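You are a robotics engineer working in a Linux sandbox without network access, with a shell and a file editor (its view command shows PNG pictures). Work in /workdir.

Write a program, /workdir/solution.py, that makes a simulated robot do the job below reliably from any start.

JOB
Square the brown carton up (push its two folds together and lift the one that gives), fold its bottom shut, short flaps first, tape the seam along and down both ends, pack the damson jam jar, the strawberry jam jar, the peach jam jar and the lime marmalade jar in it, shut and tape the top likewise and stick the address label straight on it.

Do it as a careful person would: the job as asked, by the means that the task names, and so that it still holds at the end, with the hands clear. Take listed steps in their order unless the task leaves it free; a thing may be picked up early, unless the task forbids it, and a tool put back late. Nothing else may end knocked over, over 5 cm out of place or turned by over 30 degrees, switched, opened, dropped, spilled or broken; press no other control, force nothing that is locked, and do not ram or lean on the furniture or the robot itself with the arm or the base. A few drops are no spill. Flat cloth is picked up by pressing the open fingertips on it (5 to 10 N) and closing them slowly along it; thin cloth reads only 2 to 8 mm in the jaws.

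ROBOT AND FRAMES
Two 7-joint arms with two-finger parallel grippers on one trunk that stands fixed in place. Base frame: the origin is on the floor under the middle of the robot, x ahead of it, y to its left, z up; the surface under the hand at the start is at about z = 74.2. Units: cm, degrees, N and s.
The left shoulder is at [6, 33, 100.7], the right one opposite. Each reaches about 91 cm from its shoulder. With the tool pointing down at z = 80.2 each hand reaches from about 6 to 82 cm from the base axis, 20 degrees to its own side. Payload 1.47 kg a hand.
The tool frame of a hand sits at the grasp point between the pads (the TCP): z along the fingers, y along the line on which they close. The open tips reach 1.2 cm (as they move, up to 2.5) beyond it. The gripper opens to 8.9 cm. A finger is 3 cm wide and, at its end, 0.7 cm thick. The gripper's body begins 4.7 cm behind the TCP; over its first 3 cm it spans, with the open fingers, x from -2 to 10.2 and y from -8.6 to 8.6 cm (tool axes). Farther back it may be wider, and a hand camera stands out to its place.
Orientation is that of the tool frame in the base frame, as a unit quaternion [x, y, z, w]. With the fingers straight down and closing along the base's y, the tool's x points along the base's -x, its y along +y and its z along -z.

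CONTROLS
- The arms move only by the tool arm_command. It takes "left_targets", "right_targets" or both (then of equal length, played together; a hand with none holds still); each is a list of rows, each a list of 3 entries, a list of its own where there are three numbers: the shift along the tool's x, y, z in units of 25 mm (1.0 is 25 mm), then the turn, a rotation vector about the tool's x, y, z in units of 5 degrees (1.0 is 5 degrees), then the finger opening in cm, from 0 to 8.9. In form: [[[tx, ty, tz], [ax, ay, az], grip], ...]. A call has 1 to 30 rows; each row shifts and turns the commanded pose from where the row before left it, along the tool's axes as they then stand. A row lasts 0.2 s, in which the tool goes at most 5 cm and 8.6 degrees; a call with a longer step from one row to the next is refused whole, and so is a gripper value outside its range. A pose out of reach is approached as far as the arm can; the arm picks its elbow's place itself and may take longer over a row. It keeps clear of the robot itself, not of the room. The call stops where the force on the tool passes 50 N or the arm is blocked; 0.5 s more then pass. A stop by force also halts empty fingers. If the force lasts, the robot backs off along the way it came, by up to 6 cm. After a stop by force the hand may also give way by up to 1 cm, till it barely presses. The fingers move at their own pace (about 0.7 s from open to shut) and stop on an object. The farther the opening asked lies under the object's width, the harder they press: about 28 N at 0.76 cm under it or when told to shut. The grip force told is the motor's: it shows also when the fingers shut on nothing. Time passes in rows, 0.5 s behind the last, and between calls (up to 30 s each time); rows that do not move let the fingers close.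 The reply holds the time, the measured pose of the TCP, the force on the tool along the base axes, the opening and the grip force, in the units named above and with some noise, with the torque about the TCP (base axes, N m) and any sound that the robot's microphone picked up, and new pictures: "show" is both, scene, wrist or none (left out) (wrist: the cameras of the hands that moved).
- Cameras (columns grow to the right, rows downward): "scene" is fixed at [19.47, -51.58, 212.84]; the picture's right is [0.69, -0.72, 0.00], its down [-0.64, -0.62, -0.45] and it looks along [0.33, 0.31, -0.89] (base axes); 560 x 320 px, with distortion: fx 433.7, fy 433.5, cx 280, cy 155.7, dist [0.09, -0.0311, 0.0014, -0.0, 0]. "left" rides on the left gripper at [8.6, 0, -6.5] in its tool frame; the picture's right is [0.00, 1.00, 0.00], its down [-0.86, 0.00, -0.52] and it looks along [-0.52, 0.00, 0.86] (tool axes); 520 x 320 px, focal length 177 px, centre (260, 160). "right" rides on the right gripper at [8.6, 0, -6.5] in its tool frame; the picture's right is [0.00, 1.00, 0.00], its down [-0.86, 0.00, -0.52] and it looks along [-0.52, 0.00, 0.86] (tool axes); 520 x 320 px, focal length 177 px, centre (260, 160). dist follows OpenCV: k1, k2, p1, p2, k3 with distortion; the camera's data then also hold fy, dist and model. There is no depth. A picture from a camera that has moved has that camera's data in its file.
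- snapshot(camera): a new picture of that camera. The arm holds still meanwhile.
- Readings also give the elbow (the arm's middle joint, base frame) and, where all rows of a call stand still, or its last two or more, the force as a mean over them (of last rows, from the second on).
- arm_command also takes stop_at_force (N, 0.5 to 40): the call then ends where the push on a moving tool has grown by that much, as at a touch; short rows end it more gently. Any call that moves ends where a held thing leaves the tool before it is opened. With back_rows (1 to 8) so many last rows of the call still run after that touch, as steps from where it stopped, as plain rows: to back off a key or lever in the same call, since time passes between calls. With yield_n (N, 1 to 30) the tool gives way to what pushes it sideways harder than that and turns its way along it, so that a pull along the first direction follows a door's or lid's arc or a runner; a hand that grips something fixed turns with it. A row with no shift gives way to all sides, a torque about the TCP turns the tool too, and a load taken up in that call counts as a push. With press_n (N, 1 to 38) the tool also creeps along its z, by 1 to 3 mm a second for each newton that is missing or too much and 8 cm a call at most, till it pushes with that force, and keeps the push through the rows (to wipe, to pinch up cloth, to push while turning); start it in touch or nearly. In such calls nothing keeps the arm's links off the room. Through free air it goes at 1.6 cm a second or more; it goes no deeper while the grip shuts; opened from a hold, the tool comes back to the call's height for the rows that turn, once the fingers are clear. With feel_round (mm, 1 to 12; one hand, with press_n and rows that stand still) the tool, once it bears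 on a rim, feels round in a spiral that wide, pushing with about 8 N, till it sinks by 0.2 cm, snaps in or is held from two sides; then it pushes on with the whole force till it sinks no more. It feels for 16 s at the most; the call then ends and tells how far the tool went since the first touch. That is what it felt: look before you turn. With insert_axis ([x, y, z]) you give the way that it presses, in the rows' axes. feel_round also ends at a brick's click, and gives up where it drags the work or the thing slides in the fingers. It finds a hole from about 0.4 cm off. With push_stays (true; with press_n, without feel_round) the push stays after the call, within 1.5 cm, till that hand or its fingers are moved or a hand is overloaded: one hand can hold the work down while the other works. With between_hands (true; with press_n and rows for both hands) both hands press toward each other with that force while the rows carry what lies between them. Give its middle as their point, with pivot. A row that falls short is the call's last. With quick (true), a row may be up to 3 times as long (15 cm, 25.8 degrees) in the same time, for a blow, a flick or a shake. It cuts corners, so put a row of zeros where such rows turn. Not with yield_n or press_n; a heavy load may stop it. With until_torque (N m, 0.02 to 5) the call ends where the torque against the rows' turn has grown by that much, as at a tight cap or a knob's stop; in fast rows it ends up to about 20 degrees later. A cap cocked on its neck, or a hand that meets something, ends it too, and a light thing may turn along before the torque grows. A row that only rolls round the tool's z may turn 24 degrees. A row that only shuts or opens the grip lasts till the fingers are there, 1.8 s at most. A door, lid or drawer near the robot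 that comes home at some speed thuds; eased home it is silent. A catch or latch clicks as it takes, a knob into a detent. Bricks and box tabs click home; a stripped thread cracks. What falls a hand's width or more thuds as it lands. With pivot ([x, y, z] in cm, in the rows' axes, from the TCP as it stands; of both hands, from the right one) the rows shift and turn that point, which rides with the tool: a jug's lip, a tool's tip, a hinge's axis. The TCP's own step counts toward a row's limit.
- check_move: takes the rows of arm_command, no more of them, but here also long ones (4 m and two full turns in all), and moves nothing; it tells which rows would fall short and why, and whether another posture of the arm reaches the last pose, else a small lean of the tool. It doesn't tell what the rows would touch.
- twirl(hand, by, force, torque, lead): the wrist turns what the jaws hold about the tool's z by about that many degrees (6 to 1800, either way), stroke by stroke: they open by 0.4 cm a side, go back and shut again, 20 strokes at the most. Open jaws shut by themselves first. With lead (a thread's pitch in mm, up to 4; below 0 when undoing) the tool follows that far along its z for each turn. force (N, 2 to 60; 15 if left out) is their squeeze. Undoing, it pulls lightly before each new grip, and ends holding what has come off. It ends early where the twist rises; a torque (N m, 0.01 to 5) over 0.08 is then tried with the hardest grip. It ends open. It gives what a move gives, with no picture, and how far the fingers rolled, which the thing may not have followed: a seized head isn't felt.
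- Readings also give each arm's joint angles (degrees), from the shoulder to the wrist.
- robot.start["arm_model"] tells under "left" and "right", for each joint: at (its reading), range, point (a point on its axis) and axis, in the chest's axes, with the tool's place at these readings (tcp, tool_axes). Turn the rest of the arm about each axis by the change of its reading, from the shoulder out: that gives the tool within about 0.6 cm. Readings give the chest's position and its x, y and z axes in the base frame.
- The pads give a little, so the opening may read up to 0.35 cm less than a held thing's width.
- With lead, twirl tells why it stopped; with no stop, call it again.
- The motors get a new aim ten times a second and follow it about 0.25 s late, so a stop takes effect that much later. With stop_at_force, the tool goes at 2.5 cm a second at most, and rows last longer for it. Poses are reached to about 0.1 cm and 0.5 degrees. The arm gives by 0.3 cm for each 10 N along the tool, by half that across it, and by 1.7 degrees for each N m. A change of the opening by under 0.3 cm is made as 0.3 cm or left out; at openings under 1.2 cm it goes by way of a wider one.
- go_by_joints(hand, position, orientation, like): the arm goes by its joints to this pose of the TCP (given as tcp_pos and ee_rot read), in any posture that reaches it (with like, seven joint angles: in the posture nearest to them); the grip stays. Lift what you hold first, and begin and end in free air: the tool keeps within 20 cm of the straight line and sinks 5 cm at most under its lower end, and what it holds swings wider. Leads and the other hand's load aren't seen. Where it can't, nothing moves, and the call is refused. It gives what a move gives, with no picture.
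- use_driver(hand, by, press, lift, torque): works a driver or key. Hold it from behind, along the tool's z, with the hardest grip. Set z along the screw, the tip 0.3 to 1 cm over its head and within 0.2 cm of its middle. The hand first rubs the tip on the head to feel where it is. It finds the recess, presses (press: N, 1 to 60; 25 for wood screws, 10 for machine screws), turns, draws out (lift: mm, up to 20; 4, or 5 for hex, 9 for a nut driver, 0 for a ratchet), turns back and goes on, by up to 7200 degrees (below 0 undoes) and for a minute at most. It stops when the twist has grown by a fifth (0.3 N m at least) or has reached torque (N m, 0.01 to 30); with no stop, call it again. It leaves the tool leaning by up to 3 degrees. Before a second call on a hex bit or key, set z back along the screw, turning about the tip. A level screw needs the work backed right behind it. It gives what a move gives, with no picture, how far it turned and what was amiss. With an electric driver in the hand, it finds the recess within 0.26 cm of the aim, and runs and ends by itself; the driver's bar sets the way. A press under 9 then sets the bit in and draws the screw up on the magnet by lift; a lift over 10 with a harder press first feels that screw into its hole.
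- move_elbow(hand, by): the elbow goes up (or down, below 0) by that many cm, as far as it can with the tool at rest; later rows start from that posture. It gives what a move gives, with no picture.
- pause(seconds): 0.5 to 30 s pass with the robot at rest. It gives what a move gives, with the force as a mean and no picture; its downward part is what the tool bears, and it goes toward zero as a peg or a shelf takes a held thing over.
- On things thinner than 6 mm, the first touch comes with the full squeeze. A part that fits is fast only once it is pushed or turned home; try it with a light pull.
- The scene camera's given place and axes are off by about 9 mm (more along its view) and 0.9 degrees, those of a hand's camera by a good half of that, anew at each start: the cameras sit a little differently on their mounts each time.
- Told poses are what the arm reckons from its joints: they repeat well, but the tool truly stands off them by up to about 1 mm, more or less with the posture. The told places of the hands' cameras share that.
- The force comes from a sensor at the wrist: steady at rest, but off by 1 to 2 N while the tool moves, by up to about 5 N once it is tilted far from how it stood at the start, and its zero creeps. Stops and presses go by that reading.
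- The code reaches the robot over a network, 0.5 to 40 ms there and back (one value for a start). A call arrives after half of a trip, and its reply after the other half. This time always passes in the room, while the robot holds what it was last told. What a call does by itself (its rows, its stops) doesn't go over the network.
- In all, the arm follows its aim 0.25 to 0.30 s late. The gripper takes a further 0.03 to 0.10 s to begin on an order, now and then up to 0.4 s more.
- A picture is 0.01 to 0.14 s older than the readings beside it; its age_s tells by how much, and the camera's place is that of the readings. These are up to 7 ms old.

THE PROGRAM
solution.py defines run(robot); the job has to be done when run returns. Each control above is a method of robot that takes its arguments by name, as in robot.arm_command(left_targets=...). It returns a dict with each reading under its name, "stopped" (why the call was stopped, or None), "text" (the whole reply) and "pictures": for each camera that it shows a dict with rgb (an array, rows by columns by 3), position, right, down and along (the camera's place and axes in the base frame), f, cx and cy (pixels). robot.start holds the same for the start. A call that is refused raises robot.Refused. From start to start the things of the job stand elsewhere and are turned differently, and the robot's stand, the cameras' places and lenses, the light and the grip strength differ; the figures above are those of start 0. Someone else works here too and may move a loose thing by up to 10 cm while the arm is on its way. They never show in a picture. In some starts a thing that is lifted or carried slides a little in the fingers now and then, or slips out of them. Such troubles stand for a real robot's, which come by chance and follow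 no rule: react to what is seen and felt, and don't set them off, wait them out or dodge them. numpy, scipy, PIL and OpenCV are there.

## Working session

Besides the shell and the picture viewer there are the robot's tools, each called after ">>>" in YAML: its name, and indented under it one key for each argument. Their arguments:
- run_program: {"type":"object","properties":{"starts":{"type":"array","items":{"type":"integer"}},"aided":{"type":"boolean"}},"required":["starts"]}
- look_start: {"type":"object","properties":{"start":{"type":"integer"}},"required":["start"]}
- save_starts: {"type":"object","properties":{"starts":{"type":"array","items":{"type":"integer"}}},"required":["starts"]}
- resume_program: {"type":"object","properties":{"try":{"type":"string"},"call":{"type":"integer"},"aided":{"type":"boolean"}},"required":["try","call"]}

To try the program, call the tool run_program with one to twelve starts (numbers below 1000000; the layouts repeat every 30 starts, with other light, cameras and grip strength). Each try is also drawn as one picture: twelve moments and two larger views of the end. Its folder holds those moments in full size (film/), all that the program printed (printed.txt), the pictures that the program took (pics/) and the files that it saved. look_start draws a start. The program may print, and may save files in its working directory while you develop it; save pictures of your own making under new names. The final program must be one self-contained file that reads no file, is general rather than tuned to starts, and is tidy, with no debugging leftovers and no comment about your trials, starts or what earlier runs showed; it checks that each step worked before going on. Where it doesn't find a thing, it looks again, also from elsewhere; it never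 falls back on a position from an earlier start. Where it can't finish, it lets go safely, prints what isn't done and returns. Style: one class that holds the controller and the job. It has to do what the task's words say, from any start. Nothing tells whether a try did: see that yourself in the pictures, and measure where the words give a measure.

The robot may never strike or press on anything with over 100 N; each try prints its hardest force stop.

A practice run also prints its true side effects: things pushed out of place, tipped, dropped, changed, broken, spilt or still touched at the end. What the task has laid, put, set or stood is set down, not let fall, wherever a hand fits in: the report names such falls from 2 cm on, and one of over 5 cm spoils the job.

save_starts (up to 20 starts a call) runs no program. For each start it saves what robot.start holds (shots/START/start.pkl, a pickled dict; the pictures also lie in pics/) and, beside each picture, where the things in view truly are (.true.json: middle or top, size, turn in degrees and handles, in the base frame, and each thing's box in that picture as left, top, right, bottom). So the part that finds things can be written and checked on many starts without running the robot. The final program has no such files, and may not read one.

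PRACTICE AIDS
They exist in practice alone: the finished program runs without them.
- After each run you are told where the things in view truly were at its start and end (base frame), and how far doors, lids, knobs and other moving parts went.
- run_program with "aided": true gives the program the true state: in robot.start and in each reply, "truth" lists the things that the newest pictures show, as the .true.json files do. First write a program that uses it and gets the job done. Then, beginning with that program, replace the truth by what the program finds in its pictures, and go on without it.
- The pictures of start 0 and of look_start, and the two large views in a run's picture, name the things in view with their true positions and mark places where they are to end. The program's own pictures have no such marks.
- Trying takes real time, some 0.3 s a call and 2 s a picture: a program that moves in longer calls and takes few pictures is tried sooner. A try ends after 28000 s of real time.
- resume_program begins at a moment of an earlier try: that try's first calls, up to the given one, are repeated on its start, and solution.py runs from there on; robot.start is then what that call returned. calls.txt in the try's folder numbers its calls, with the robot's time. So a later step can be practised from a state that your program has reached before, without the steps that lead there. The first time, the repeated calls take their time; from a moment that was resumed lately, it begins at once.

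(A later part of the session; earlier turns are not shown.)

```bash
cd /workdir && ls dev && wc -l dev/p*.py && cat dev/p0_head.py dev/p1_motion.py
```

```text
b.sh
cal.py
cardbench.py
cardfit.py
colours.py
core.py
dbg.py
dry.py
dryjob.py
ed.py
final.py
final_072.py
fitik.py
flap.py
goj.py
gun.py
gunbench.py
ikfit.py
ikscan.py
j.py
jarbench.py
jumps.py
kin.py
kv.py
l.sh
lidbench.py
lidhsv.py
limits.py
m.sh
mats.pkl
mont.py
old
p0_head.py
p0_shapes.py
p1_motion.py
p2_vision.py
p3_box.py
p4_tape.py
p5_jars.py
p6_label.py
p7_run.py
r.sh
refit.py
s.sh
shots.py
sim.py
study.py
study10.py
study11.py
study12.py
study13.py
study14.py
study15.py
study16.py
study17.py
study18.py
study2.py
study3.py
study4.py
study5.py
study6.py
study7.py
study8.py
study9.py
t.sh
tapebench.py
truth.py
vis.py
wall.py
whitebench.py
whites.pkl
whites.py
x1.py
x2.py
x3.py
  140 dev/p0_head.py
  180 dev/p0_shapes.py
  208 dev/p1_motion.py
  300 dev/p2_vision.py
  356 dev/p3_box.py
  191 dev/p4_tape.py
  121 dev/p5_jars.py
  107 dev/p6_label.py
  126 dev/p7_run.py
 1729 total
"""Square up a flat carton, tape its bottom, pack four jars, tape its top and stick the label on.

Units are cm, degrees and N in the robot's base frame. A pose is (TCP position, tool axes, finger opening).
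The carton's frame: u runs along its length from its left end to its right end, v across it away from the
robot; s, t and h are distances along u, v and upward from the middle of its walls.
"""
import contextlib
import functools
import itertools
import re

import cv2
import numpy as np
from scipy.ndimage import binary_fill_holes
from scipy.optimize import approx_fprime, least_squares
from scipy.spatial.transform import Rotation

X, Y, Z = np.eye(3)
HANDS = ('left', 'right')
SIDE = {'left': 1, 'right': -1}

# The robot.
SHOULDER = {'left': np.array([6, 33, 100.7]), 'right': np.array([6, -33, 100.7])}
CAMERA_PLACE, CAMERA_TILT = np.array([8.6, 0, -6.5]), -31
WRIST_LENGTH = 24.7
ARM_GIVE, WRIST_GIVE = 0.05, 2.8e-4  # cm for each N, and radians for each N cm
DOWN = np.diag([1.0, -1.0, -1.0])  # fingers down, camera on the far side
REST = {'left': np.array([38.0, 36, 112]), 'right': np.array([46.0, -36, 114])}
ELBOW_UP = [0, -10, 0, 110, 0, 80, 0]
ELBOW_FOR_TAPING = [-32, 10, 3, 100, 0, 60, -30]
WRIST_ROLLED = [-15, 3, 20, 105, 38, 25, 88]
LEFT_POSTURE = {'pinching': [-25, 25, 65, 125, 15, -10, -24], 'pressing': [45, 35, 3, 92, 45, -5, -50],
                'anchoring': [40, 40, -15, 95, 95, 42, -32]}
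ELBOW_WIDE = {'left': [-30, 70, 75, 120, 0, -40, -65], 'right': [-75, 65, 70, 130, 0, -5, -75]}

# The carton. Heights are from the middle of its walls.
HALF_LENGTH, HALF_WIDTH, FLAP, CARD = 10.0, 7.0, 7.0, 0.38
SHORT_HINGE, LONG_HINGE, LID = 4.2, 4.58, 4.96
FLAT_HALF_LENGTH = 17.2
ROLL = -70  # how far from upright the hands are rolled when they begin a quarter turn of the carton
MAT_TOP = 74.2
MIDDLE_HEIGHT = {'flat': 0.55, 'lying': 7.38, 'on flaps': 11.58, 'upright': 4.96}

# The tape gun, from the middle of its outline: along it toward the roller, and across it toward the roll.
GUN_GRIP, GUN_ROLLER, GUN_ROLL = np.array([-5.2, -1.74, 0.25]), np.array([14.1, -5.0, 0]), np.array([4.1, 0.95, 0])
GUN_HEIGHT, GUN_LEAN, GUN_SAG, ROLLER_RADIUS, EDGE_RADIUS = 76.9, 42, 46.5, 1.2, 1.55
ROLLER_AT_WALL = HALF_LENGTH + CARD + ROLLER_RADIUS
GUN_WAY = ((14.6, 4, 3), (11.6, -6, 3), (11.6, 0, 3), (9.3, 1.2, 18), (2.5, 1.2, 18), (-8.8, 1.2, 48), (-11.6, 0, 54),
           (-11.6, -6.8, 54))  # the roller's s, its height over the lid, and the handle's tilt

JARS = ('damson jam jar', 'strawberry jam jar', 'peach jam jar', 'lime marmalade jar')
JAR_RADIUS, LID_RADIUS, JAR_HEIGHT, JAR_GRIP_HEIGHT, TABLE_TOP = 2.5, 2.0, 6.2, 4.7, 74.0
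JAR_SLOTS = ((-3.9, 2.9, 22), (3.9, 2.9, 22), (-3.9, -2.9, 0), (3.9, -2.9, 0))  # s, t, and the hand's tilt

# The label: how far its stripe is from its near end, how deep it is gripped, and by what angle it droops from the fingers.
LABEL_HALF_SIZE, LABEL_HEIGHT, LABEL_STRIPE, LABEL_GRIP, LABEL_DROOP = np.array([5.7, 4.6, 0]), 81.5, 4.5, 1.5, 6
MAT_HALF_SIZE = np.array([16, 22, 0])

GOOD_FIT = 0.88

# Ranges of hue, each with a least saturation, chroma and brightness.
COLOURS = {'card': [(12, 52, 0, 0.115, 0), (28, 70, 0, 0.08, 0.93)], 'mat': [(114, 190, 0.2, 0, 0.12)],
           'red': [(-15, 15, 0.45, 0.1, 0), (-20, 8, 0.2, 0, 0.8)],
           'damson jam jar': [(255, 335, 0.33, 0, 0.12), (255, 335, 0.2, 0, 0.65)],
           'strawberry jam jar': [(-15, 10, 0.36, 0, 0.12), (-15, 8, 0.2, 0, 0.75)],
           'peach jam jar': [(11, 27, 0.25, 0, 0.4), (27, 32.5, 0.5, 0, 0.38), (22, 32.5, 0.74, 0, 0.2), (32.5, 42, 0.5, 0, 0.93)],
           'lime marmalade jar': [(58, 120, 0.33, 0, 0.28), (70, 130, 0.14, 0, 0.6), (75, 118, 0.45, 0, 0.12)]}


def sin(degrees):
    return np.sin(np.radians(degrees))


def cos(degrees):
    return np.cos(np.radians(degrees))


def unit(vector):
    return np.asarray(vector, float) / np.linalg.norm(vector)


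def heading(degrees):
    return np.array([cos(degrees), sin(degrees), 0.0])


def bearing(vector):
    return np.degrees(np.arctan2(vector[1], vector[0]))


def turned(axis, degrees):
    return cv2.Rodrigues(unit(axis) * np.radians(degrees))[0]


def turn_vector(matrix):
    return np.degrees(cv2.Rodrigues(matrix)[0].ravel())


def tool_axes(fingers, camera):
    """Tool axes with the fingers along one direction and the camera's side toward another."""
    z = unit(fingers)
    x = unit(camera - z * (camera @ z))
    return np.column_stack([x, np.cross(z, x), z])


def leaning(toward, tilt, camera):
    """Tool axes with the fingers down and the wrist leaning toward a level direction."""
    return tool_axes(-sin(tilt) * unit(toward) - cos(tilt) * Z, camera)


def finger_reach(opening):
    """How far the fingertips stand beyond the TCP."""
    return 1.2 + 1.3 * np.sqrt(max(0.0, 1 - (opening / 8.9) ** 2.2))


def by_tips(tips, axes, opening=0.0):
    return tips - finger_reach(opening) * axes[:, 2], axes, opening


def moved(pose, shift):
    return (pose[0] + shift, *pose[1:])


def swing_and_twist(hand, axes):
    """Tool axes as a swing of the fingers from straight down and a twist about them, within the wrist's range."""
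    across = np.cross(-Z, axes[:, 2])
    size = np.linalg.norm(across)
    swing = across / size * np.arctan2(size, -axes[2, 2]) if size > 1e-9 else np.zeros(3)
    rest = DOWN @ cv2.Rodrigues(swing)[0].T @ axes
    twist = bearing(rest[:, 0])
    return swing, twist + 360 * SIDE[hand] * (twist * SIDE[hand] < -172)


def reach_left_over(hand, pose):
    """How much farther the arm could stretch at this pose."""
    arm = pose[0] - WRIST_LENGTH * pose[1][:, 2] - SHOULDER[hand]
    along = unit(arm) @ pose[1][:, 2]
    return np.sqrt(64.9 ** 2 - (7.6 * along) ** 2) + 7.6 * np.sqrt(1 - along ** 2) - np.linalg.norm(arm)




class Trouble(Exception):
    """A step did not work."""


class Refusal(Trouble):
    """The robot refused a call."""


class Slipped(Trouble):
    """What a hand carried has left it."""


class CartonPacker:
    def __init__(self, robot):
        self.robot = robot
        self.reading = dict(robot.start)
        self.aim = {hand: (*self.pose(hand), 0.0 if self.reading[hand + '_finger_force'] > 10
                           else min(8.9, self.opening(hand))) for hand in HANDS}
        self.camera_error = self.white = None
        self.held = self.taken_at = self.mat = self.label = None
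        self.gun = self.gun_home = self.gun_lean = self.gun_axes = self.roller = None
        self.middle, self.u, self.v, self.skew, self.leans = np.zeros(3), -Y, X, 0, np.zeros((2, 3))
        self.stance, self.possible_stances = 'flat', set()
        self.label_in_hand = self.label_laid = False
        self.jars, self.lifted, self.packed, self.failed_grasps, self.sounds = {}, set(), {}, [], ''

    # ---------------------------------------------------------------- readings and motion

    def call(self, control, **arguments):
        try:
            reply = getattr(self.robot, control)(**arguments)
        except self.robot.Refused as refusal:
            raise Refusal(f'the robot refused a move ({refusal})') from None
        self.reading.update(reply)
        self.sounds += reply.get('heard') or ''
        return reply

    def pose(self, hand):
        return (np.array(self.reading[hand + '_tcp_pos'], float),
                Rotation.from_quat(self.reading[hand + '_ee_rot']).as_matrix())

    def opening(self, hand):
        return self.reading[hand + '_gripper_width']

    def force(self, hand):
        return np.array(self.reading[hand + '_contact_force'], float)

    def tips(self, hand):
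        position, axes = self.pose(hand)
        return position + finger_reach(min(8.9, self.opening(hand))) * axes[:, 2]

    def path(self, ways, step, turn, rows, on):
        """The poses, row by row, that take each hand through its waypoints."""
        paths = {hand: [self.aim[hand] if on else (*self.pose(hand), self.aim[hand][2])] for hand in ways}
        for index in range(max(map(len, ways.values()))):
            legs, count = {}, rows
            for hand, way in ways.items():
                start, given = paths[hand][-1], (*way[min(index, len(way) - 1)], None, None)
                end = [old if new is None else new for old, new in zip(start, given)]
                (swing0, twist0), (swing1, twist1) = (swing_and_twist(hand, pose[1]) for pose in (start, end))
                degrees = np.degrees(np.linalg.norm(swing1 - swing0)) + abs(twist1 - twist0)
                if degrees < 40:
                    degrees = 1.05 * np.linalg.norm(turn_vector(start[1].T @ end[1]))
                count = max(count, int(np.ceil(max(np.linalg.norm(end[0] - start[0]) / step, degrees / turn))))
                legs[hand] = np.r_[start[0], swing0, twist0], np.r_[end[0], swing1, twist1], end[2]
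            for hand, (first, last, opening) in legs.items():
                for row in np.linspace(first, last, count + 1)[1:]:
                    paths[hand].append((row[:3], cv2.Rodrigues(row[3:6])[0] @ DOWN @ turned(Z, row[6]), opening))
        return paths

    @staticmethod
    def rows_of(path):
        return [[(axes.T @ (end - start) / 2.5).tolist(), (turn_vector(axes.T @ end_axes) / 5).tolist(), float(opening)]
                for (start, axes, _), (end, end_axes, opening) in zip(path, path[1:])]

    def move(self, left=None, right=None, step=4.5, turn=8.4, rows=1, hold=0, on=False, must=True, **options):
        """Take the hands through poses; a part left out or None stays. Tells whether they got there untouched.

        The way starts from the measured pose, or with `on` from the last aim, which keeps a push as it is.
        Without `must`, it is no trouble if a hand stops short.
        """
        ways = {hand: way if isinstance(way, list) else [way]
                for hand, way in zip(HANDS, (left, right)) if way is not None}
        paths = {hand: path + path[-1:] * hold for hand, path in self.path(ways, step, turn, rows, on).items()}
        while min(map(len, paths.values())) > 1:
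            parts = {hand: path[:31] for hand, path in paths.items()}
            reply = self.call('arm_command', **{hand + '_targets': self.rows_of(part) for hand, part in parts.items()},
                              **options)
            stop, short = reply['stopped'] or '', 'out of reach' in reply['text']
            self.aim.update({hand: part[-1] for hand, part in parts.items()})
            for hand in HANDS if stop else parts if short or 'press_n' in options else ():
                self.aim[hand] = (*self.pose(hand), self.aim[hand][2])
            self.check_hold()
            if 'left the tool' in stop:
                row = int(re.search(r'row (\d+)', stop).group(1))
                paths = self.path({hand: path[row:] for hand, path in paths.items()}, step, turn, 1, False)
            elif stop or short:
                self.need(not (must and short), 'a hand could not reach its place')
                self.need(not must or 'stop_at_force' in options, 'a hand met something in its way')
                return False
            else:
                paths = {hand: path[30:] for hand, path in paths.items()}
        return True

    def shift(self, hand, by, **options):
        start = self.aim[hand] if options.get('on') else self.pose(hand)
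        return self.move(**{hand: (start[0] + by,)}, **options)

    def grip(self, hand, opening):
        self.move(**{hand: (None, None, opening)}, on=True)
        return self.opening(hand)

    def bear(self, hand, push, free, travel=2.0):
        """Feel ahead till the hand pushes with a force and nothing sideways, by the reading `free` of no touch."""
        start, size = self.aim[hand][0], np.linalg.norm(push)
        for _ in range(14):
            felt, fingers = free - self.force(hand), self.aim[hand][1][:, 2]
            missing = push - felt
            if np.linalg.norm(missing) < max(1.0, 0.15 * size):
                return True
            if np.linalg.norm(self.pose(hand)[0] - start) > travel:
                break
            step = 0.06 * missing - 0.035 * fingers * (fingers @ missing)
            if felt @ push < size:
                step = 0.4 * push / size
            self.shift(hand, step / max(1, np.linalg.norm(step) / 0.7), step=0.5, hold=1, on=True, must=False)
        return felt @ push > 0.6 * size ** 2

    @staticmethod
    def raised(hand, pose, height):
        """A pose brought to a height, and drawn toward the shoulder as far as the arm's length asks."""
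        pose = (np.r_[pose[0][:2], height], *pose[1:])
        while reach_left_over(hand, pose) < 2.5:
            pose = moved(pose, unit((SHOULDER[hand] - pose[0]) * [1, 1, 0]))
        return pose

    def rise(self, hand, height):
        if self.pose(hand)[0][2] < height - 1:
            self.move(**{hand: self.raised(hand, self.pose(hand), height)}, must=False)

    def tool_at(self, hand, angles):
        """Where the tool would be with the arm's joints at these angles."""
        model = self.robot.start['arm_model'][hand]
        position, axes = np.array(model['tcp']), np.transpose(model['tool_axes'])
        for at, point, axis, angle in list(zip(model['at'], model['point'], model['axis'], angles))[::-1]:
            turn = turned(axis, angle - at)
            position, axes = point + turn @ (position - point), turn @ axes
        return position + self.reading['chest position'], axes

    def angles_after(self, hand, angles, poses):
        """The joint angles with which the arm ends a way, given that it always turns its joints as little as it can."""
        def miss(angles):
            position, axes = self.tool_at(hand, angles)
            return np.r_[pose[0] - position, turn_vector(pose[1] @ axes.T)]

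        for pose in poses:
            for _ in range(2):
                slopes = approx_fprime(angles, miss, 0.01)
                angles = angles - slopes.T @ np.linalg.solve(slopes @ slopes.T + 1e-5 * np.eye(6), miss(angles))
        return angles

    def bend_toward(self, hand, like):
        """Lead the tool along the way that it would go if the joints turned evenly to some angles, but not low.

        The wrist's bend changes last: to pass through straight while the forearm rolls would end in another posture.
        """
        for joints in (np.arange(7) != 5, np.arange(7) == 5):
            for parts in (3, 2, 1):
                now = np.array(self.reading[hand + '_joint angles'])
                way = [self.tool_at(hand, angles) for angles in np.linspace(now, now + joints * (like - now) / parts, 4)[1:]]
                self.move(**{hand: [(np.r_[position[:2], max(position[2], 105)], axes) for position, axes in way]}, must=False)

    def go_by_joints(self, hand, pose, like):
        reply = self.call('go_by_joints', hand=hand, position=pose[0].tolist(), like=list(like),
                          orientation=Rotation.from_matrix(pose[1]).as_quat().tolist())
        self.aim[hand] = (*self.pose(hand), self.aim[hand][2])
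        self.check_hold()
        self.need(not reply['stopped'], 'a hand met something in its way')

    def go(self, hand, pose, like):
        """Take a hand through free air to a pose, in the arm's posture that is nearest to some joint angles."""
        self.rise(hand, 107)
        for higher in (0, 1, 2):
            with contextlib.suppress(Refusal):
                return self.go_by_joints(hand, moved(pose, higher * Z), like)
        self.bend_toward(hand, like)
        self.move(**{hand: pose[:2]})

    def carries(self, hand):
        return self.held[1] if self.held and self.held[0] == hand else None

    def check_hold(self):
        """Notice when the fingers have shut on nothing, although they should carry a thing."""
        if self.held and self.opening(self.held[0]) < 1:
            name, self.held = self.held[1], None
            raise Slipped(f'the {name} slipped out of the fingers')

    def rest(self, hand):
        self.go(hand, (REST[hand], DOWN), ELBOW_UP)

    def need(self, condition, trouble):
        if not condition:
            raise Trouble(trouble)

    def mark(self, tag, *values):
        pass
```

```bash
cd /workdir && cat dev/p3_box.py
```

```text
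    # ---------------------------------------------------------------- places

    def at(self, s, t, h):
        return self.middle + s * self.u + t * self.v + h * Z

    def set_carton(self, place, u, state):
        self.middle = np.array([place[0], place[1], MAT_TOP + MIDDLE_HEIGHT[state]])
        self.u, self.v, self.stance = u, np.cross(Z, u), state
        self.possible_stances.add(state)

    def room_for(self, pose, touching):
        """How far a hand at this pose stays from the things on the table, but for the one that it is to touch."""
        def gap(middle, half, yaw=0):
            beyond = abs((points - middle) @ turned(Z, yaw)) - half
            return (np.linalg.norm(np.maximum(beyond, 0), axis=1) + np.minimum(beyond.max(1), 0)).min()

        points = pose[0] + hand_outline(pose[2]) @ pose[1].T
        lean = self.free_flaps().min()
        top, width = LID + FLAP * (lean < 70), HALF_WIDTH + CARD + FLAP * sin(max(0, -lean))
        gaps = {'leaflets': gap(self.mat + [33, 0, 10], [15, 80, 10]),
                'carton': gap(self.at(0, 0, top - 12), [HALF_LENGTH + CARD, width, 12], bearing(self.u))}
        if self.gun:
            gaps['tape gun'] = gap(self.gun[0], [15.3, 6.3, 2.9], self.gun[1])
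        if self.label:
            gaps['feeder'] = gap(self.label[0] + 2.6 * heading(self.label[1]) - 4 * Z, [5.9, 6, 4.2], self.label[1])
            gaps['label'] = gap(self.label[0] + 0.8 * Z, LABEL_HALF_SIZE + [0.5, 0.5, 1.4], self.label[1])
        for name, place in self.jars.items():
            apart = np.linalg.norm((points - place)[:, :2], axis=1) - JAR_RADIUS
            gaps[name] = np.maximum(apart, points[:, 2] - place[2] - JAR_HEIGHT / 2).min()
        return min(size for name, size in gaps.items() if name != touching)

    def best_on_mat(self, merit):
        return max((self.mat + [x, y, 0] for x in range(-8, 5) for y in range(-5, 8)), key=merit)

    def turning_place(self):
        """Where both hands have reach and room at the carton's ends all through a turn."""
        def merit(place):
            poses = [item for roll, height in ((ROLL, 8.9), (ROLL + 90, 7.4))
                     for item in self.clamping(place + height * Z, -Y, roll, 12).items()]
            spare = [min(reach_left_over(hand, pose) - 1.5, self.room_for(pose, 'carton'), 2) for hand, pose in poses]
            return min(spare) + 0.1 * sum(spare) - 0.03 * (place[0] - 57) ** 2 - 0.004 * (place[1] - self.mat[1]) ** 2

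        return self.best_on_mat(merit)

    def working_place(self):
        """Place and direction of the carton that suit the left hand's hold and the right hand's pass with the gun."""
        def merit(place):
            left, right = (np.linalg.norm((place - SHOULDER[hand])[:2]) for hand in HANDS)
            jars = min((np.linalg.norm((place - jar)[:2]) for jar in self.jars.values()), default=30)
            return -(max(0, left - 77) ** 2 + 0.3 * max(0, 74 - left) ** 2 + 2 * (right - 57) ** 2 + 2 * max(0, 25 - jars) ** 2
                     + 0.05 * (place[1] - self.mat[1]) ** 2 + 30 * (place[0] < self.mat[0] - 7))

        place = self.best_on_mat(merit)
        return place, heading(bearing(place - SHOULDER['right']) - 54.5)

    # ---------------------------------------------------------------- squaring up and turning

    def lay_out(self):
        """Slide the flat carton, under two fingertips, to where both hands can get at its folds."""
        goal = np.array([np.clip(57, self.mat[0] - 7, self.mat[0] - 1), self.mat[1] - 3.7, self.middle[2]])
        for _ in range(4):
            if np.linalg.norm(self.middle - goal) < 1.3 and abs(bearing(self.v)) < 3:
                return
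            touch = by_tips(self.at(0, 0, 0), leaning(X, 0, self.v), 7)
            self.move(right=[moved(touch, 12 * Z), moved(touch, 2 * Z)])
            self.move(right=moved(touch, -Z), stop_at_force=4)
            self.move(right=(np.r_[goal[:2], self.pose('right')[0][2]], DOWN), step=1, turn=3, press_n=6)
            self.shift('right', 6 * Z)
            self.mark('dragged')
            self.set_carton(goal, -Y, 'flat')
            self.find_carton()
        self.need(np.linalg.norm(self.middle - goal) < 3, 'the flat carton would not slide into place')

    def square_up(self):
        """Push the folds together, lift the right one, and fold the walls over till they stay square."""
        u, v = self.u, self.v

        back = np.interp(np.linalg.norm((self.middle - SHOULDER['left'])[:2]), [76, 90], [0, 25])

        def left_axes(tilt):
            return turned(u, back * np.interp(tilt, [8, 40], [1, 0.6])) @ leaning(-u, tilt, v)

        def squeeze(force, rows, lift=0.0):
            self.move(left=(None,), right=(self.pose('right')[0] + lift * Z,), rows=rows, press_n=force,
                      between_hands=True)
            return np.linalg.norm(self.tips('left') - self.tips('right'))

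        start = {hand: by_tips(self.at(-SIDE[hand] * (FLAT_HALF_LENGTH + 1.7), 0, 0.9), axes)
                 for hand, axes in (('left', left_axes(8)), ('right', leaning(-u, 3, v)))}
        self.move(**{hand: [moved(pose, 14 * Z), pose] for hand, pose in start.items()})
        for hand in HANDS:
            self.shift(hand, -3 * Z, stop_at_force=3)
            self.need(self.tips(hand)[2] - 1.5 * abs(start[hand][1][2, 0]) < MAT_TOP + 0.6, 'a hand came down on the flat carton')
            self.shift(hand, 0.1 * Z)
        self.mark('floor')
        squeeze(12, 8)
        flat = squeeze(12, 4, lift=1)
        self.mark('flat')
        squeeze(22, 5)
        for force, lift in ((22, 3), (28, 0), (33, 0), (38, 0), (38, 1)):
            gave = squeeze(force, 8, lift) < flat - 0.3
            self.mark('lifted')
            if gave:
                break
        self.need(gave, 'no fold of the carton gave')
        self.possible_stances.add('lying')
        squeeze(7, 8)
        self.mark('eased')
        stop = self.tips('left')
        hinge = stop + (2 * HALF_LENGTH + 0.9) * u
        hinge[2] = MAT_TOP + CARD
        first = np.degrees(np.arcsin((self.tips('right')[2] + 0.75 - hinge[2]) / (2 * HALF_WIDTH)))

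        def slide(angle):
            return u * np.interp(angle, [25, 70], [0, 7])

        def on_fold(angle, off=0.0):
            axes = leaning(u, np.interp(angle, [20, 60, 85, 135], [-3, 10, 5, -30]), v)
            fold = hinge + slide(angle) + (2 * HALF_WIDTH + off) * (cos(angle) * u + sin(angle) * Z)
            return by_tips(fold + 0.95 * axes[:, 1] + np.interp(angle, [20, 50], [0.75, 1.4]) * axes[:, 2], axes)

        angles = np.linspace(first, 86, 13)[1:]
        self.move(left=[by_tips(stop + slide(a), left_axes(np.interp(a, [35, 85], [8, 40]))) for a in angles],
                  right=[on_fold(a) for a in angles])
        self.mark('arc')
        self.move(left=[(self.pose('left')[0] - 3 * u + 14 * Z,), (self.pose('left')[0] - 14 * u + 24 * Z,)])
        self.move(right=[on_fold(a) for a in np.linspace(90, 131, 11)], on=True)
        self.mark('over')
        self.call('pause', seconds=8)
        way = [on_fold(*step) for step in ((126, 0.6), (122, 1), (118, 1.4), (114, 1.8), (110, 2.4), (106, 3.2))]
        self.move(right=way + [moved(way[-1], 3 * u + 10 * Z)], on=True)
        self.mark('released')
        self.set_carton(hinge + slide(90) - (HALF_LENGTH + 1.5) * u, u, 'lying')
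        self.find_carton()
        self.need(self.stance == 'lying', 'the carton sprang back flat')

    @staticmethod
    def clamping(point, u, roll, gap):
        """Both hands' shut fingers on the carton's ends, `gap` from a point between them and rolled about u."""
        v = np.cross(Z, u)
        out, poses = cos(roll) * Z + sin(roll) * v, {}
        for hand in HANDS:
            axes = tool_axes(SIDE[hand] * cos(40) * u - sin(40) * out, cos(roll) * v - sin(roll) * Z)
            pad = 0.7 * axes[:, 1] * np.sign(axes[:, 1] @ out)
            poses[hand] = by_tips(point - SIDE[hand] * gap * u - pad, axes)
        return poses

    def turn_carton(self, hold, state, carry):
        """Take the carton between the hands and turn it a quarter, its near side going up.

        `hold` is the (t, h) of the points on its ends, and `carry` how high they are carried.
        """
        def both(poses, **options):
            return self.move(**{hand: [pose[hand] for pose in poses] for hand in HANDS}, **options)

        clamp, point, u, half = self.clamping, self.at(0, *hold), self.u, HALF_LENGTH + CARD
        for hand, pose in clamp(point + 28 * Z, u, ROLL, half + 8).items():
            self.go(hand, pose, ELBOW_WIDE[hand])
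        both([clamp(point + 9 * Z, u, ROLL, half + 3)])
        self.need(both([clamp(point, u, ROLL, half + 2)], stop_at_force=10), 'a hand came down on the carton')
        both([clamp(point, u, ROLL, half + 0.3)], step=0.6)
        self.move(left=(None,), right=(None,), rows=8, press_n=10, between_hands=True)
        self.mark('clamped')
        slack = [self.pose(hand)[0] - pose[0] for hand, pose in clamp(point, u, ROLL, half).items()]
        point, half = point + (slack[0] + slack[1]) / 2, half + (slack[1] - slack[0]) @ u / 2
        self.set_carton(self.turning_place(), -Y, state)
        end = self.at(0, hold[1], -hold[0])
        way = [clamp(np.r_[(point + (end - point) * f)[:2], MAT_TOP + carry], unit(u + (self.u - u) * f), 90 * f + ROLL, half)
               for f in np.linspace(0, 1, 13)]
        both(way, step=2, press_n=10, between_hands=True)
        self.mark('turned')
        self.need(np.linalg.norm(self.tips('left') - self.tips('right')) > 2 * half - 2, 'the carton slipped out of the hands')
        both([clamp(end + 0.3 * Z, self.u, ROLL + 90, half)], step=2, press_n=10, between_hands=True)
        both([clamp(end - 0.4 * Z, self.u, ROLL + 90, half)], step=0.3)
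        self.mark('down')
        both([clamp(end, self.u, ROLL + 90, half + 1.6)], step=0.8)
        both([clamp(end + 16 * Z - 5 * X, self.u, 0, half + 4)])
        for hand in HANDS:
            self.rest(hand)

    def swivel(self):
        """Drag the open carton by its near long flap to the working place."""
        place, u = self.working_place()
        start, first = self.middle, self.u
        if np.linalg.norm((place - start)[:2]) < 2.5 and first @ u > cos(4):
            return

        def on_flap(f, back, opening):
            along, lean = unit(first + (u - first) * f), self.free_flaps()[1]
            across = np.cross(Z, along)
            flap = cos(lean) * Z + sin(lean) * across
            hinge = np.r_[(start + (place - start) * f)[:2], start[2] + LONG_HINGE] - (HALF_WIDTH + CARD / 2) * across
            return by_tips(hinge + (3 + back) * flap, tool_axes(-flap, along))[:2] + (opening,)

        self.move(right=[on_flap(0, 9, 4), on_flap(0, 0, 4)])
        self.need(0.2 < self.grip('right', 0) < 0.7, 'the right hand missed the near flap')
        self.mark('pinched')
        self.move(right=[on_flap(f, 0, 0) for f in np.linspace(0, 1, 9)], step=1.5, turn=5)
        self.grip('right', 4)
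        self.move(right=on_flap(1, 9, 4))
        self.set_carton(place, u, self.stance)
        self.find_carton()

    def swivel_shut(self, place, direction):
        """Drag the shut carton to a place and a direction, the hands pressing on opposite corners of its lid."""
        def on_lid(hand, f, height):
            u = unit(self.u + (direction - self.u) * f)
            middle, v = self.middle + (place - self.middle) * [f, f, 0], np.cross(Z, u)
            axes = leaning(-u, 40, v) if hand == 'left' else leaning(-v, 25, v)
            return by_tips(middle - SIDE[hand] * (8.2 * u + 4.6 * v) + (LID + height) * Z, axes)

        for far, askew in ((3, 8), (4, 15), (6, 20)):
            if np.linalg.norm((place - self.middle)[:2]) < far and self.u @ direction > cos(askew):
                return
            self.move(**{hand: [on_lid(hand, 0, 12), on_lid(hand, 0, 1.6)] for hand in HANDS}, hold=2)
            height = {}
            for hand in HANDS:
                self.need(self.bear(hand, -6 * Z, self.force(hand)), 'a hand missed the lid of the carton')
                height[hand] = self.aim[hand][0][2] - on_lid(hand, 0, 0)[0][2]
            self.mark('on lid')
            self.move(**{hand: [on_lid(hand, f, height[hand]) for f in np.linspace(0, 1, 9)] for hand in HANDS},
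                      step=1.2, turn=4, on=True)
            self.mark('swivelled')
            self.move(**{hand: on_lid(hand, 1, 10) for hand in HANDS})
            self.rest('left')
            self.set_carton(place, direction, self.stance)
            self.find_carton()

    # ---------------------------------------------------------------- flaps

    def free_flaps(self):
        return self.leans[self.free_end(self.stance)]

    @staticmethod
    def against_flap(hinge, out, axes, angle, radius):
        """Shut fingers on a flap that stands `angle` from upright, to fold it away from the side `out`."""
        along, face = cos(angle) * Z - sin(angle) * out, cos(angle) * out + sin(angle) * Z
        flat = np.degrees(np.arctan2(-axes[2, 2], -axes[:, 2] @ out))
        radius = min(5.6, radius + 1.5 * (1 - cos(angle - flat)) * np.sign(flat - angle))
        return by_tips(hinge + radius * along + face * (CARD + 1.5 * abs(face @ axes[:, 0]) + 0.7 * abs(face @ axes[:, 1])),
                       axes)

    def pinching_flap(self, angle, opening, back=0.0, s=-7, slant=60):
        """The left hand on the far long flap, which leans in by an angle; the fingers slant toward its right end."""
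        along, face = cos(angle) * Z - sin(angle) * self.v, cos(angle) * self.v + sin(angle) * Z
        axes = tool_axes(sin(slant) * self.u - cos(slant) * along, along)
        tips = self.at(s, HALF_WIDTH, LONG_HINGE) + CARD / 2 * face + 4.9 * along
        return by_tips(tips - back * axes[:, 2], axes)[:2] + (opening,)

    def pinch_far_flap(self, pose):
        self.move(left=pose, step=2)
        self.need(0.2 < self.grip('left', 0) < 0.7, 'the left hand missed the far flap')
        self.mark('pinched')

    def fold_short_flaps(self, over):
        """Fold both short flaps in at once, and so far that they stay low when let go."""
        u = self.u
        back = np.interp(np.linalg.norm((self.middle - SHOULDER['right'])[:2]), [55, 61, 66], [5, 16, 24])
        axes = {'left': leaning(-u, 40, u), 'right': leaning(-self.v, back, u)}

        def way(hand, angles):
            hinge = self.at(-SIDE[hand] * HALF_LENGTH, 5 * sin(back) * (hand == 'right'), SHORT_HINGE)
            return [self.against_flap(hinge, -SIDE[hand] * u, axes[hand], angle, 4.6) for angle in angles]

        self.move(**{hand: [moved(way(hand, [-18])[0], 5.5 * Z)] + way(hand, [-18]) for hand in HANDS})
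        self.mark('short ready')
        self.move(**{hand: way(hand, np.linspace(0, over, 9)) for hand in HANDS}, step=1.2)
        self.mark('short over')
        self.call('pause', seconds=20)
        self.move(**{hand: way(hand, over - np.arange(15, 61, 15)) for hand in HANDS}, step=1.5, on=True)
        self.move(left=(self.pose('left')[0] + 10 * Z - 10 * u + 8 * self.v,), right=(self.pose('right')[0] + 10 * Z,))
        self.free_flaps()[0] = 55
        self.mark('short released')

    def fold_long_flaps(self):
        """Fold the long flaps over the short ones; the right hand ends holding the near one down."""
        u, v, (near, far) = self.u, self.v, -self.free_flaps()[1:]

        def on_short_flaps(height, opening):
            return by_tips(self.at(0, -2.4, LONG_HINGE + height), leaning(u, 0, -v), opening)

        def on_near_flap(s, angle):
            return self.against_flap(self.at(s, -HALF_WIDTH, LONG_HINGE), -v, leaning(-v, 25, -v), angle, 4.9)

        ready = self.pinching_flap(-far, 4, back=4)
        self.go('left', self.raised('left', ready, 106), LEFT_POSTURE['pinching'])
        self.move(left=[moved(ready, 5 * Z), ready], right=[on_short_flaps(10, 8.9), on_short_flaps(4.5, 8.9)])
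        self.move(right=[on_short_flaps(3, 8.9), on_short_flaps(1.5, 8.2), on_short_flaps(-0.4, 7.6)], step=1)
        self.mark('shorts held')
        self.pinch_far_flap(self.pinching_flap(-far, 4))
        if not self.move(left=[self.pinching_flap(angle, 0) for angle in np.linspace(-far, 56, 9)[1:]], turn=5, stop_at_force=13):
            self.move(left=self.pinching_flap(-far, 0), turn=5)
            self.need(False, 'the far flap would not fold')
        self.mark('far flap')
        self.move(right=on_short_flaps(2, 7.6), step=1)
        ready = on_near_flap(-2, -20 - near)
        self.move(right=[on_short_flaps(10, 7.6), moved(ready, 9 * Z - 2.5 * v), moved(ready, -2.5 * v), ready])
        self.mark('near ready')
        self.move(right=[on_near_flap(-2, angle) for angle in np.arange(75, -near - 1, -15)[::-1]], step=1.2)
        self.mark('near flap')
        self.move(right=[on_near_flap(-2, angle) for angle in (60, 45, 25)]
                  + [on_near_flap(4.5, angle) for angle in (25, 45, 60, 75, 90, 96)], step=1.5, on=True)
        self.mark('near held')
        self.move(left=[self.pinching_flap(angle, 0) for angle in (48, 40, 30)], turn=5, on=True)
        self.grip('left', 2.5)
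        self.move(left=self.pinching_flap(30, 2.5, back=6), step=2)

    def hold_flaps_down(self):
        """Press both half shut long flaps flat with the left hand's two fingers. Gives its force reading of no touch."""
        def on_long_flaps(angle):
            axes = leaning(-self.u, 50, Z)
            t, h = HALF_WIDTH - 5.2 * sin(angle) + CARD * cos(angle), LONG_HINGE + 5.2 * cos(angle) + CARD * sin(angle)
            return by_tips(self.at(-6, 0, h) + 1.5 * axes[:, 0], axes, min(8.9, 2 * t))

        if np.linalg.norm(self.tips('left') - self.middle) > 30:
            self.rest('right')
            self.go('left', moved(on_long_flaps(20), 12 * Z), LEFT_POSTURE['pressing'])
        self.move(left=[moved(on_long_flaps(20), 4 * Z), on_long_flaps(20)])
        free = self.force('left')
        self.mark('over')
        self.move(left=[on_long_flaps(angle) for angle in (30, 45, 60, 75, 90, 93)], step=0.6, hold=2)
        self.free_flaps()[:] = 90
        self.mark('hold')
        if self.tips('right')[2] < self.middle[2] + LID + 5:
            self.shift('right', 12 * Z - 10 * self.v)
        self.need(self.bear('left', -18 * Z, free), 'the left hand missed the long flaps')
        self.mark('shut')
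        self.need(self.tips('left')[2] - self.middle[2] < LID + (1.05 if self.packed else 1.4), 'the long flaps do not lie flat')
        return free

    def splay_long_flaps(self):
        """Bend both long flaps outward at once, to make room for the gripper."""
        def on_near_flap(angle):
            hinge = self.at(0, -HALF_WIDTH - CARD, LONG_HINGE)
            return self.against_flap(hinge, self.v, leaning(-self.v, 8, -self.v), angle, 4.9)

        def on_far_flap(angle, opening, back=0.0):
            return self.pinching_flap(-0.9 * angle, opening, back, s=-4, slant=50)

        def bend(angles, **options):
            self.move(left=[on_far_flap(angle, 0) for angle in angles], right=[on_near_flap(angle) for angle in angles],
                      step=1.3, turn=5, **options)

        first = -self.free_flaps()[2]
        self.move(left=[on_far_flap(first, 4, 12), on_far_flap(first, 4, 5)],
                  right=[moved(on_near_flap(-14), 6 * Z), on_near_flap(-14)])
        self.pinch_far_flap(on_far_flap(first, 4))
        bend(np.linspace(first, 70, 7), must=False)
        self.mark('splayed')
        self.call('pause', seconds=6)
        bend((55, 40, 25), on=True)
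        self.leans[1, 1:] = -33, -28
        self.grip('left', 3)
        self.move(left=[on_far_flap(25, 3, 5), on_far_flap(25, 3, 14)],
                  right=[on_near_flap(5), moved(on_near_flap(5), 10 * Z)])
        self.rest('left')
```

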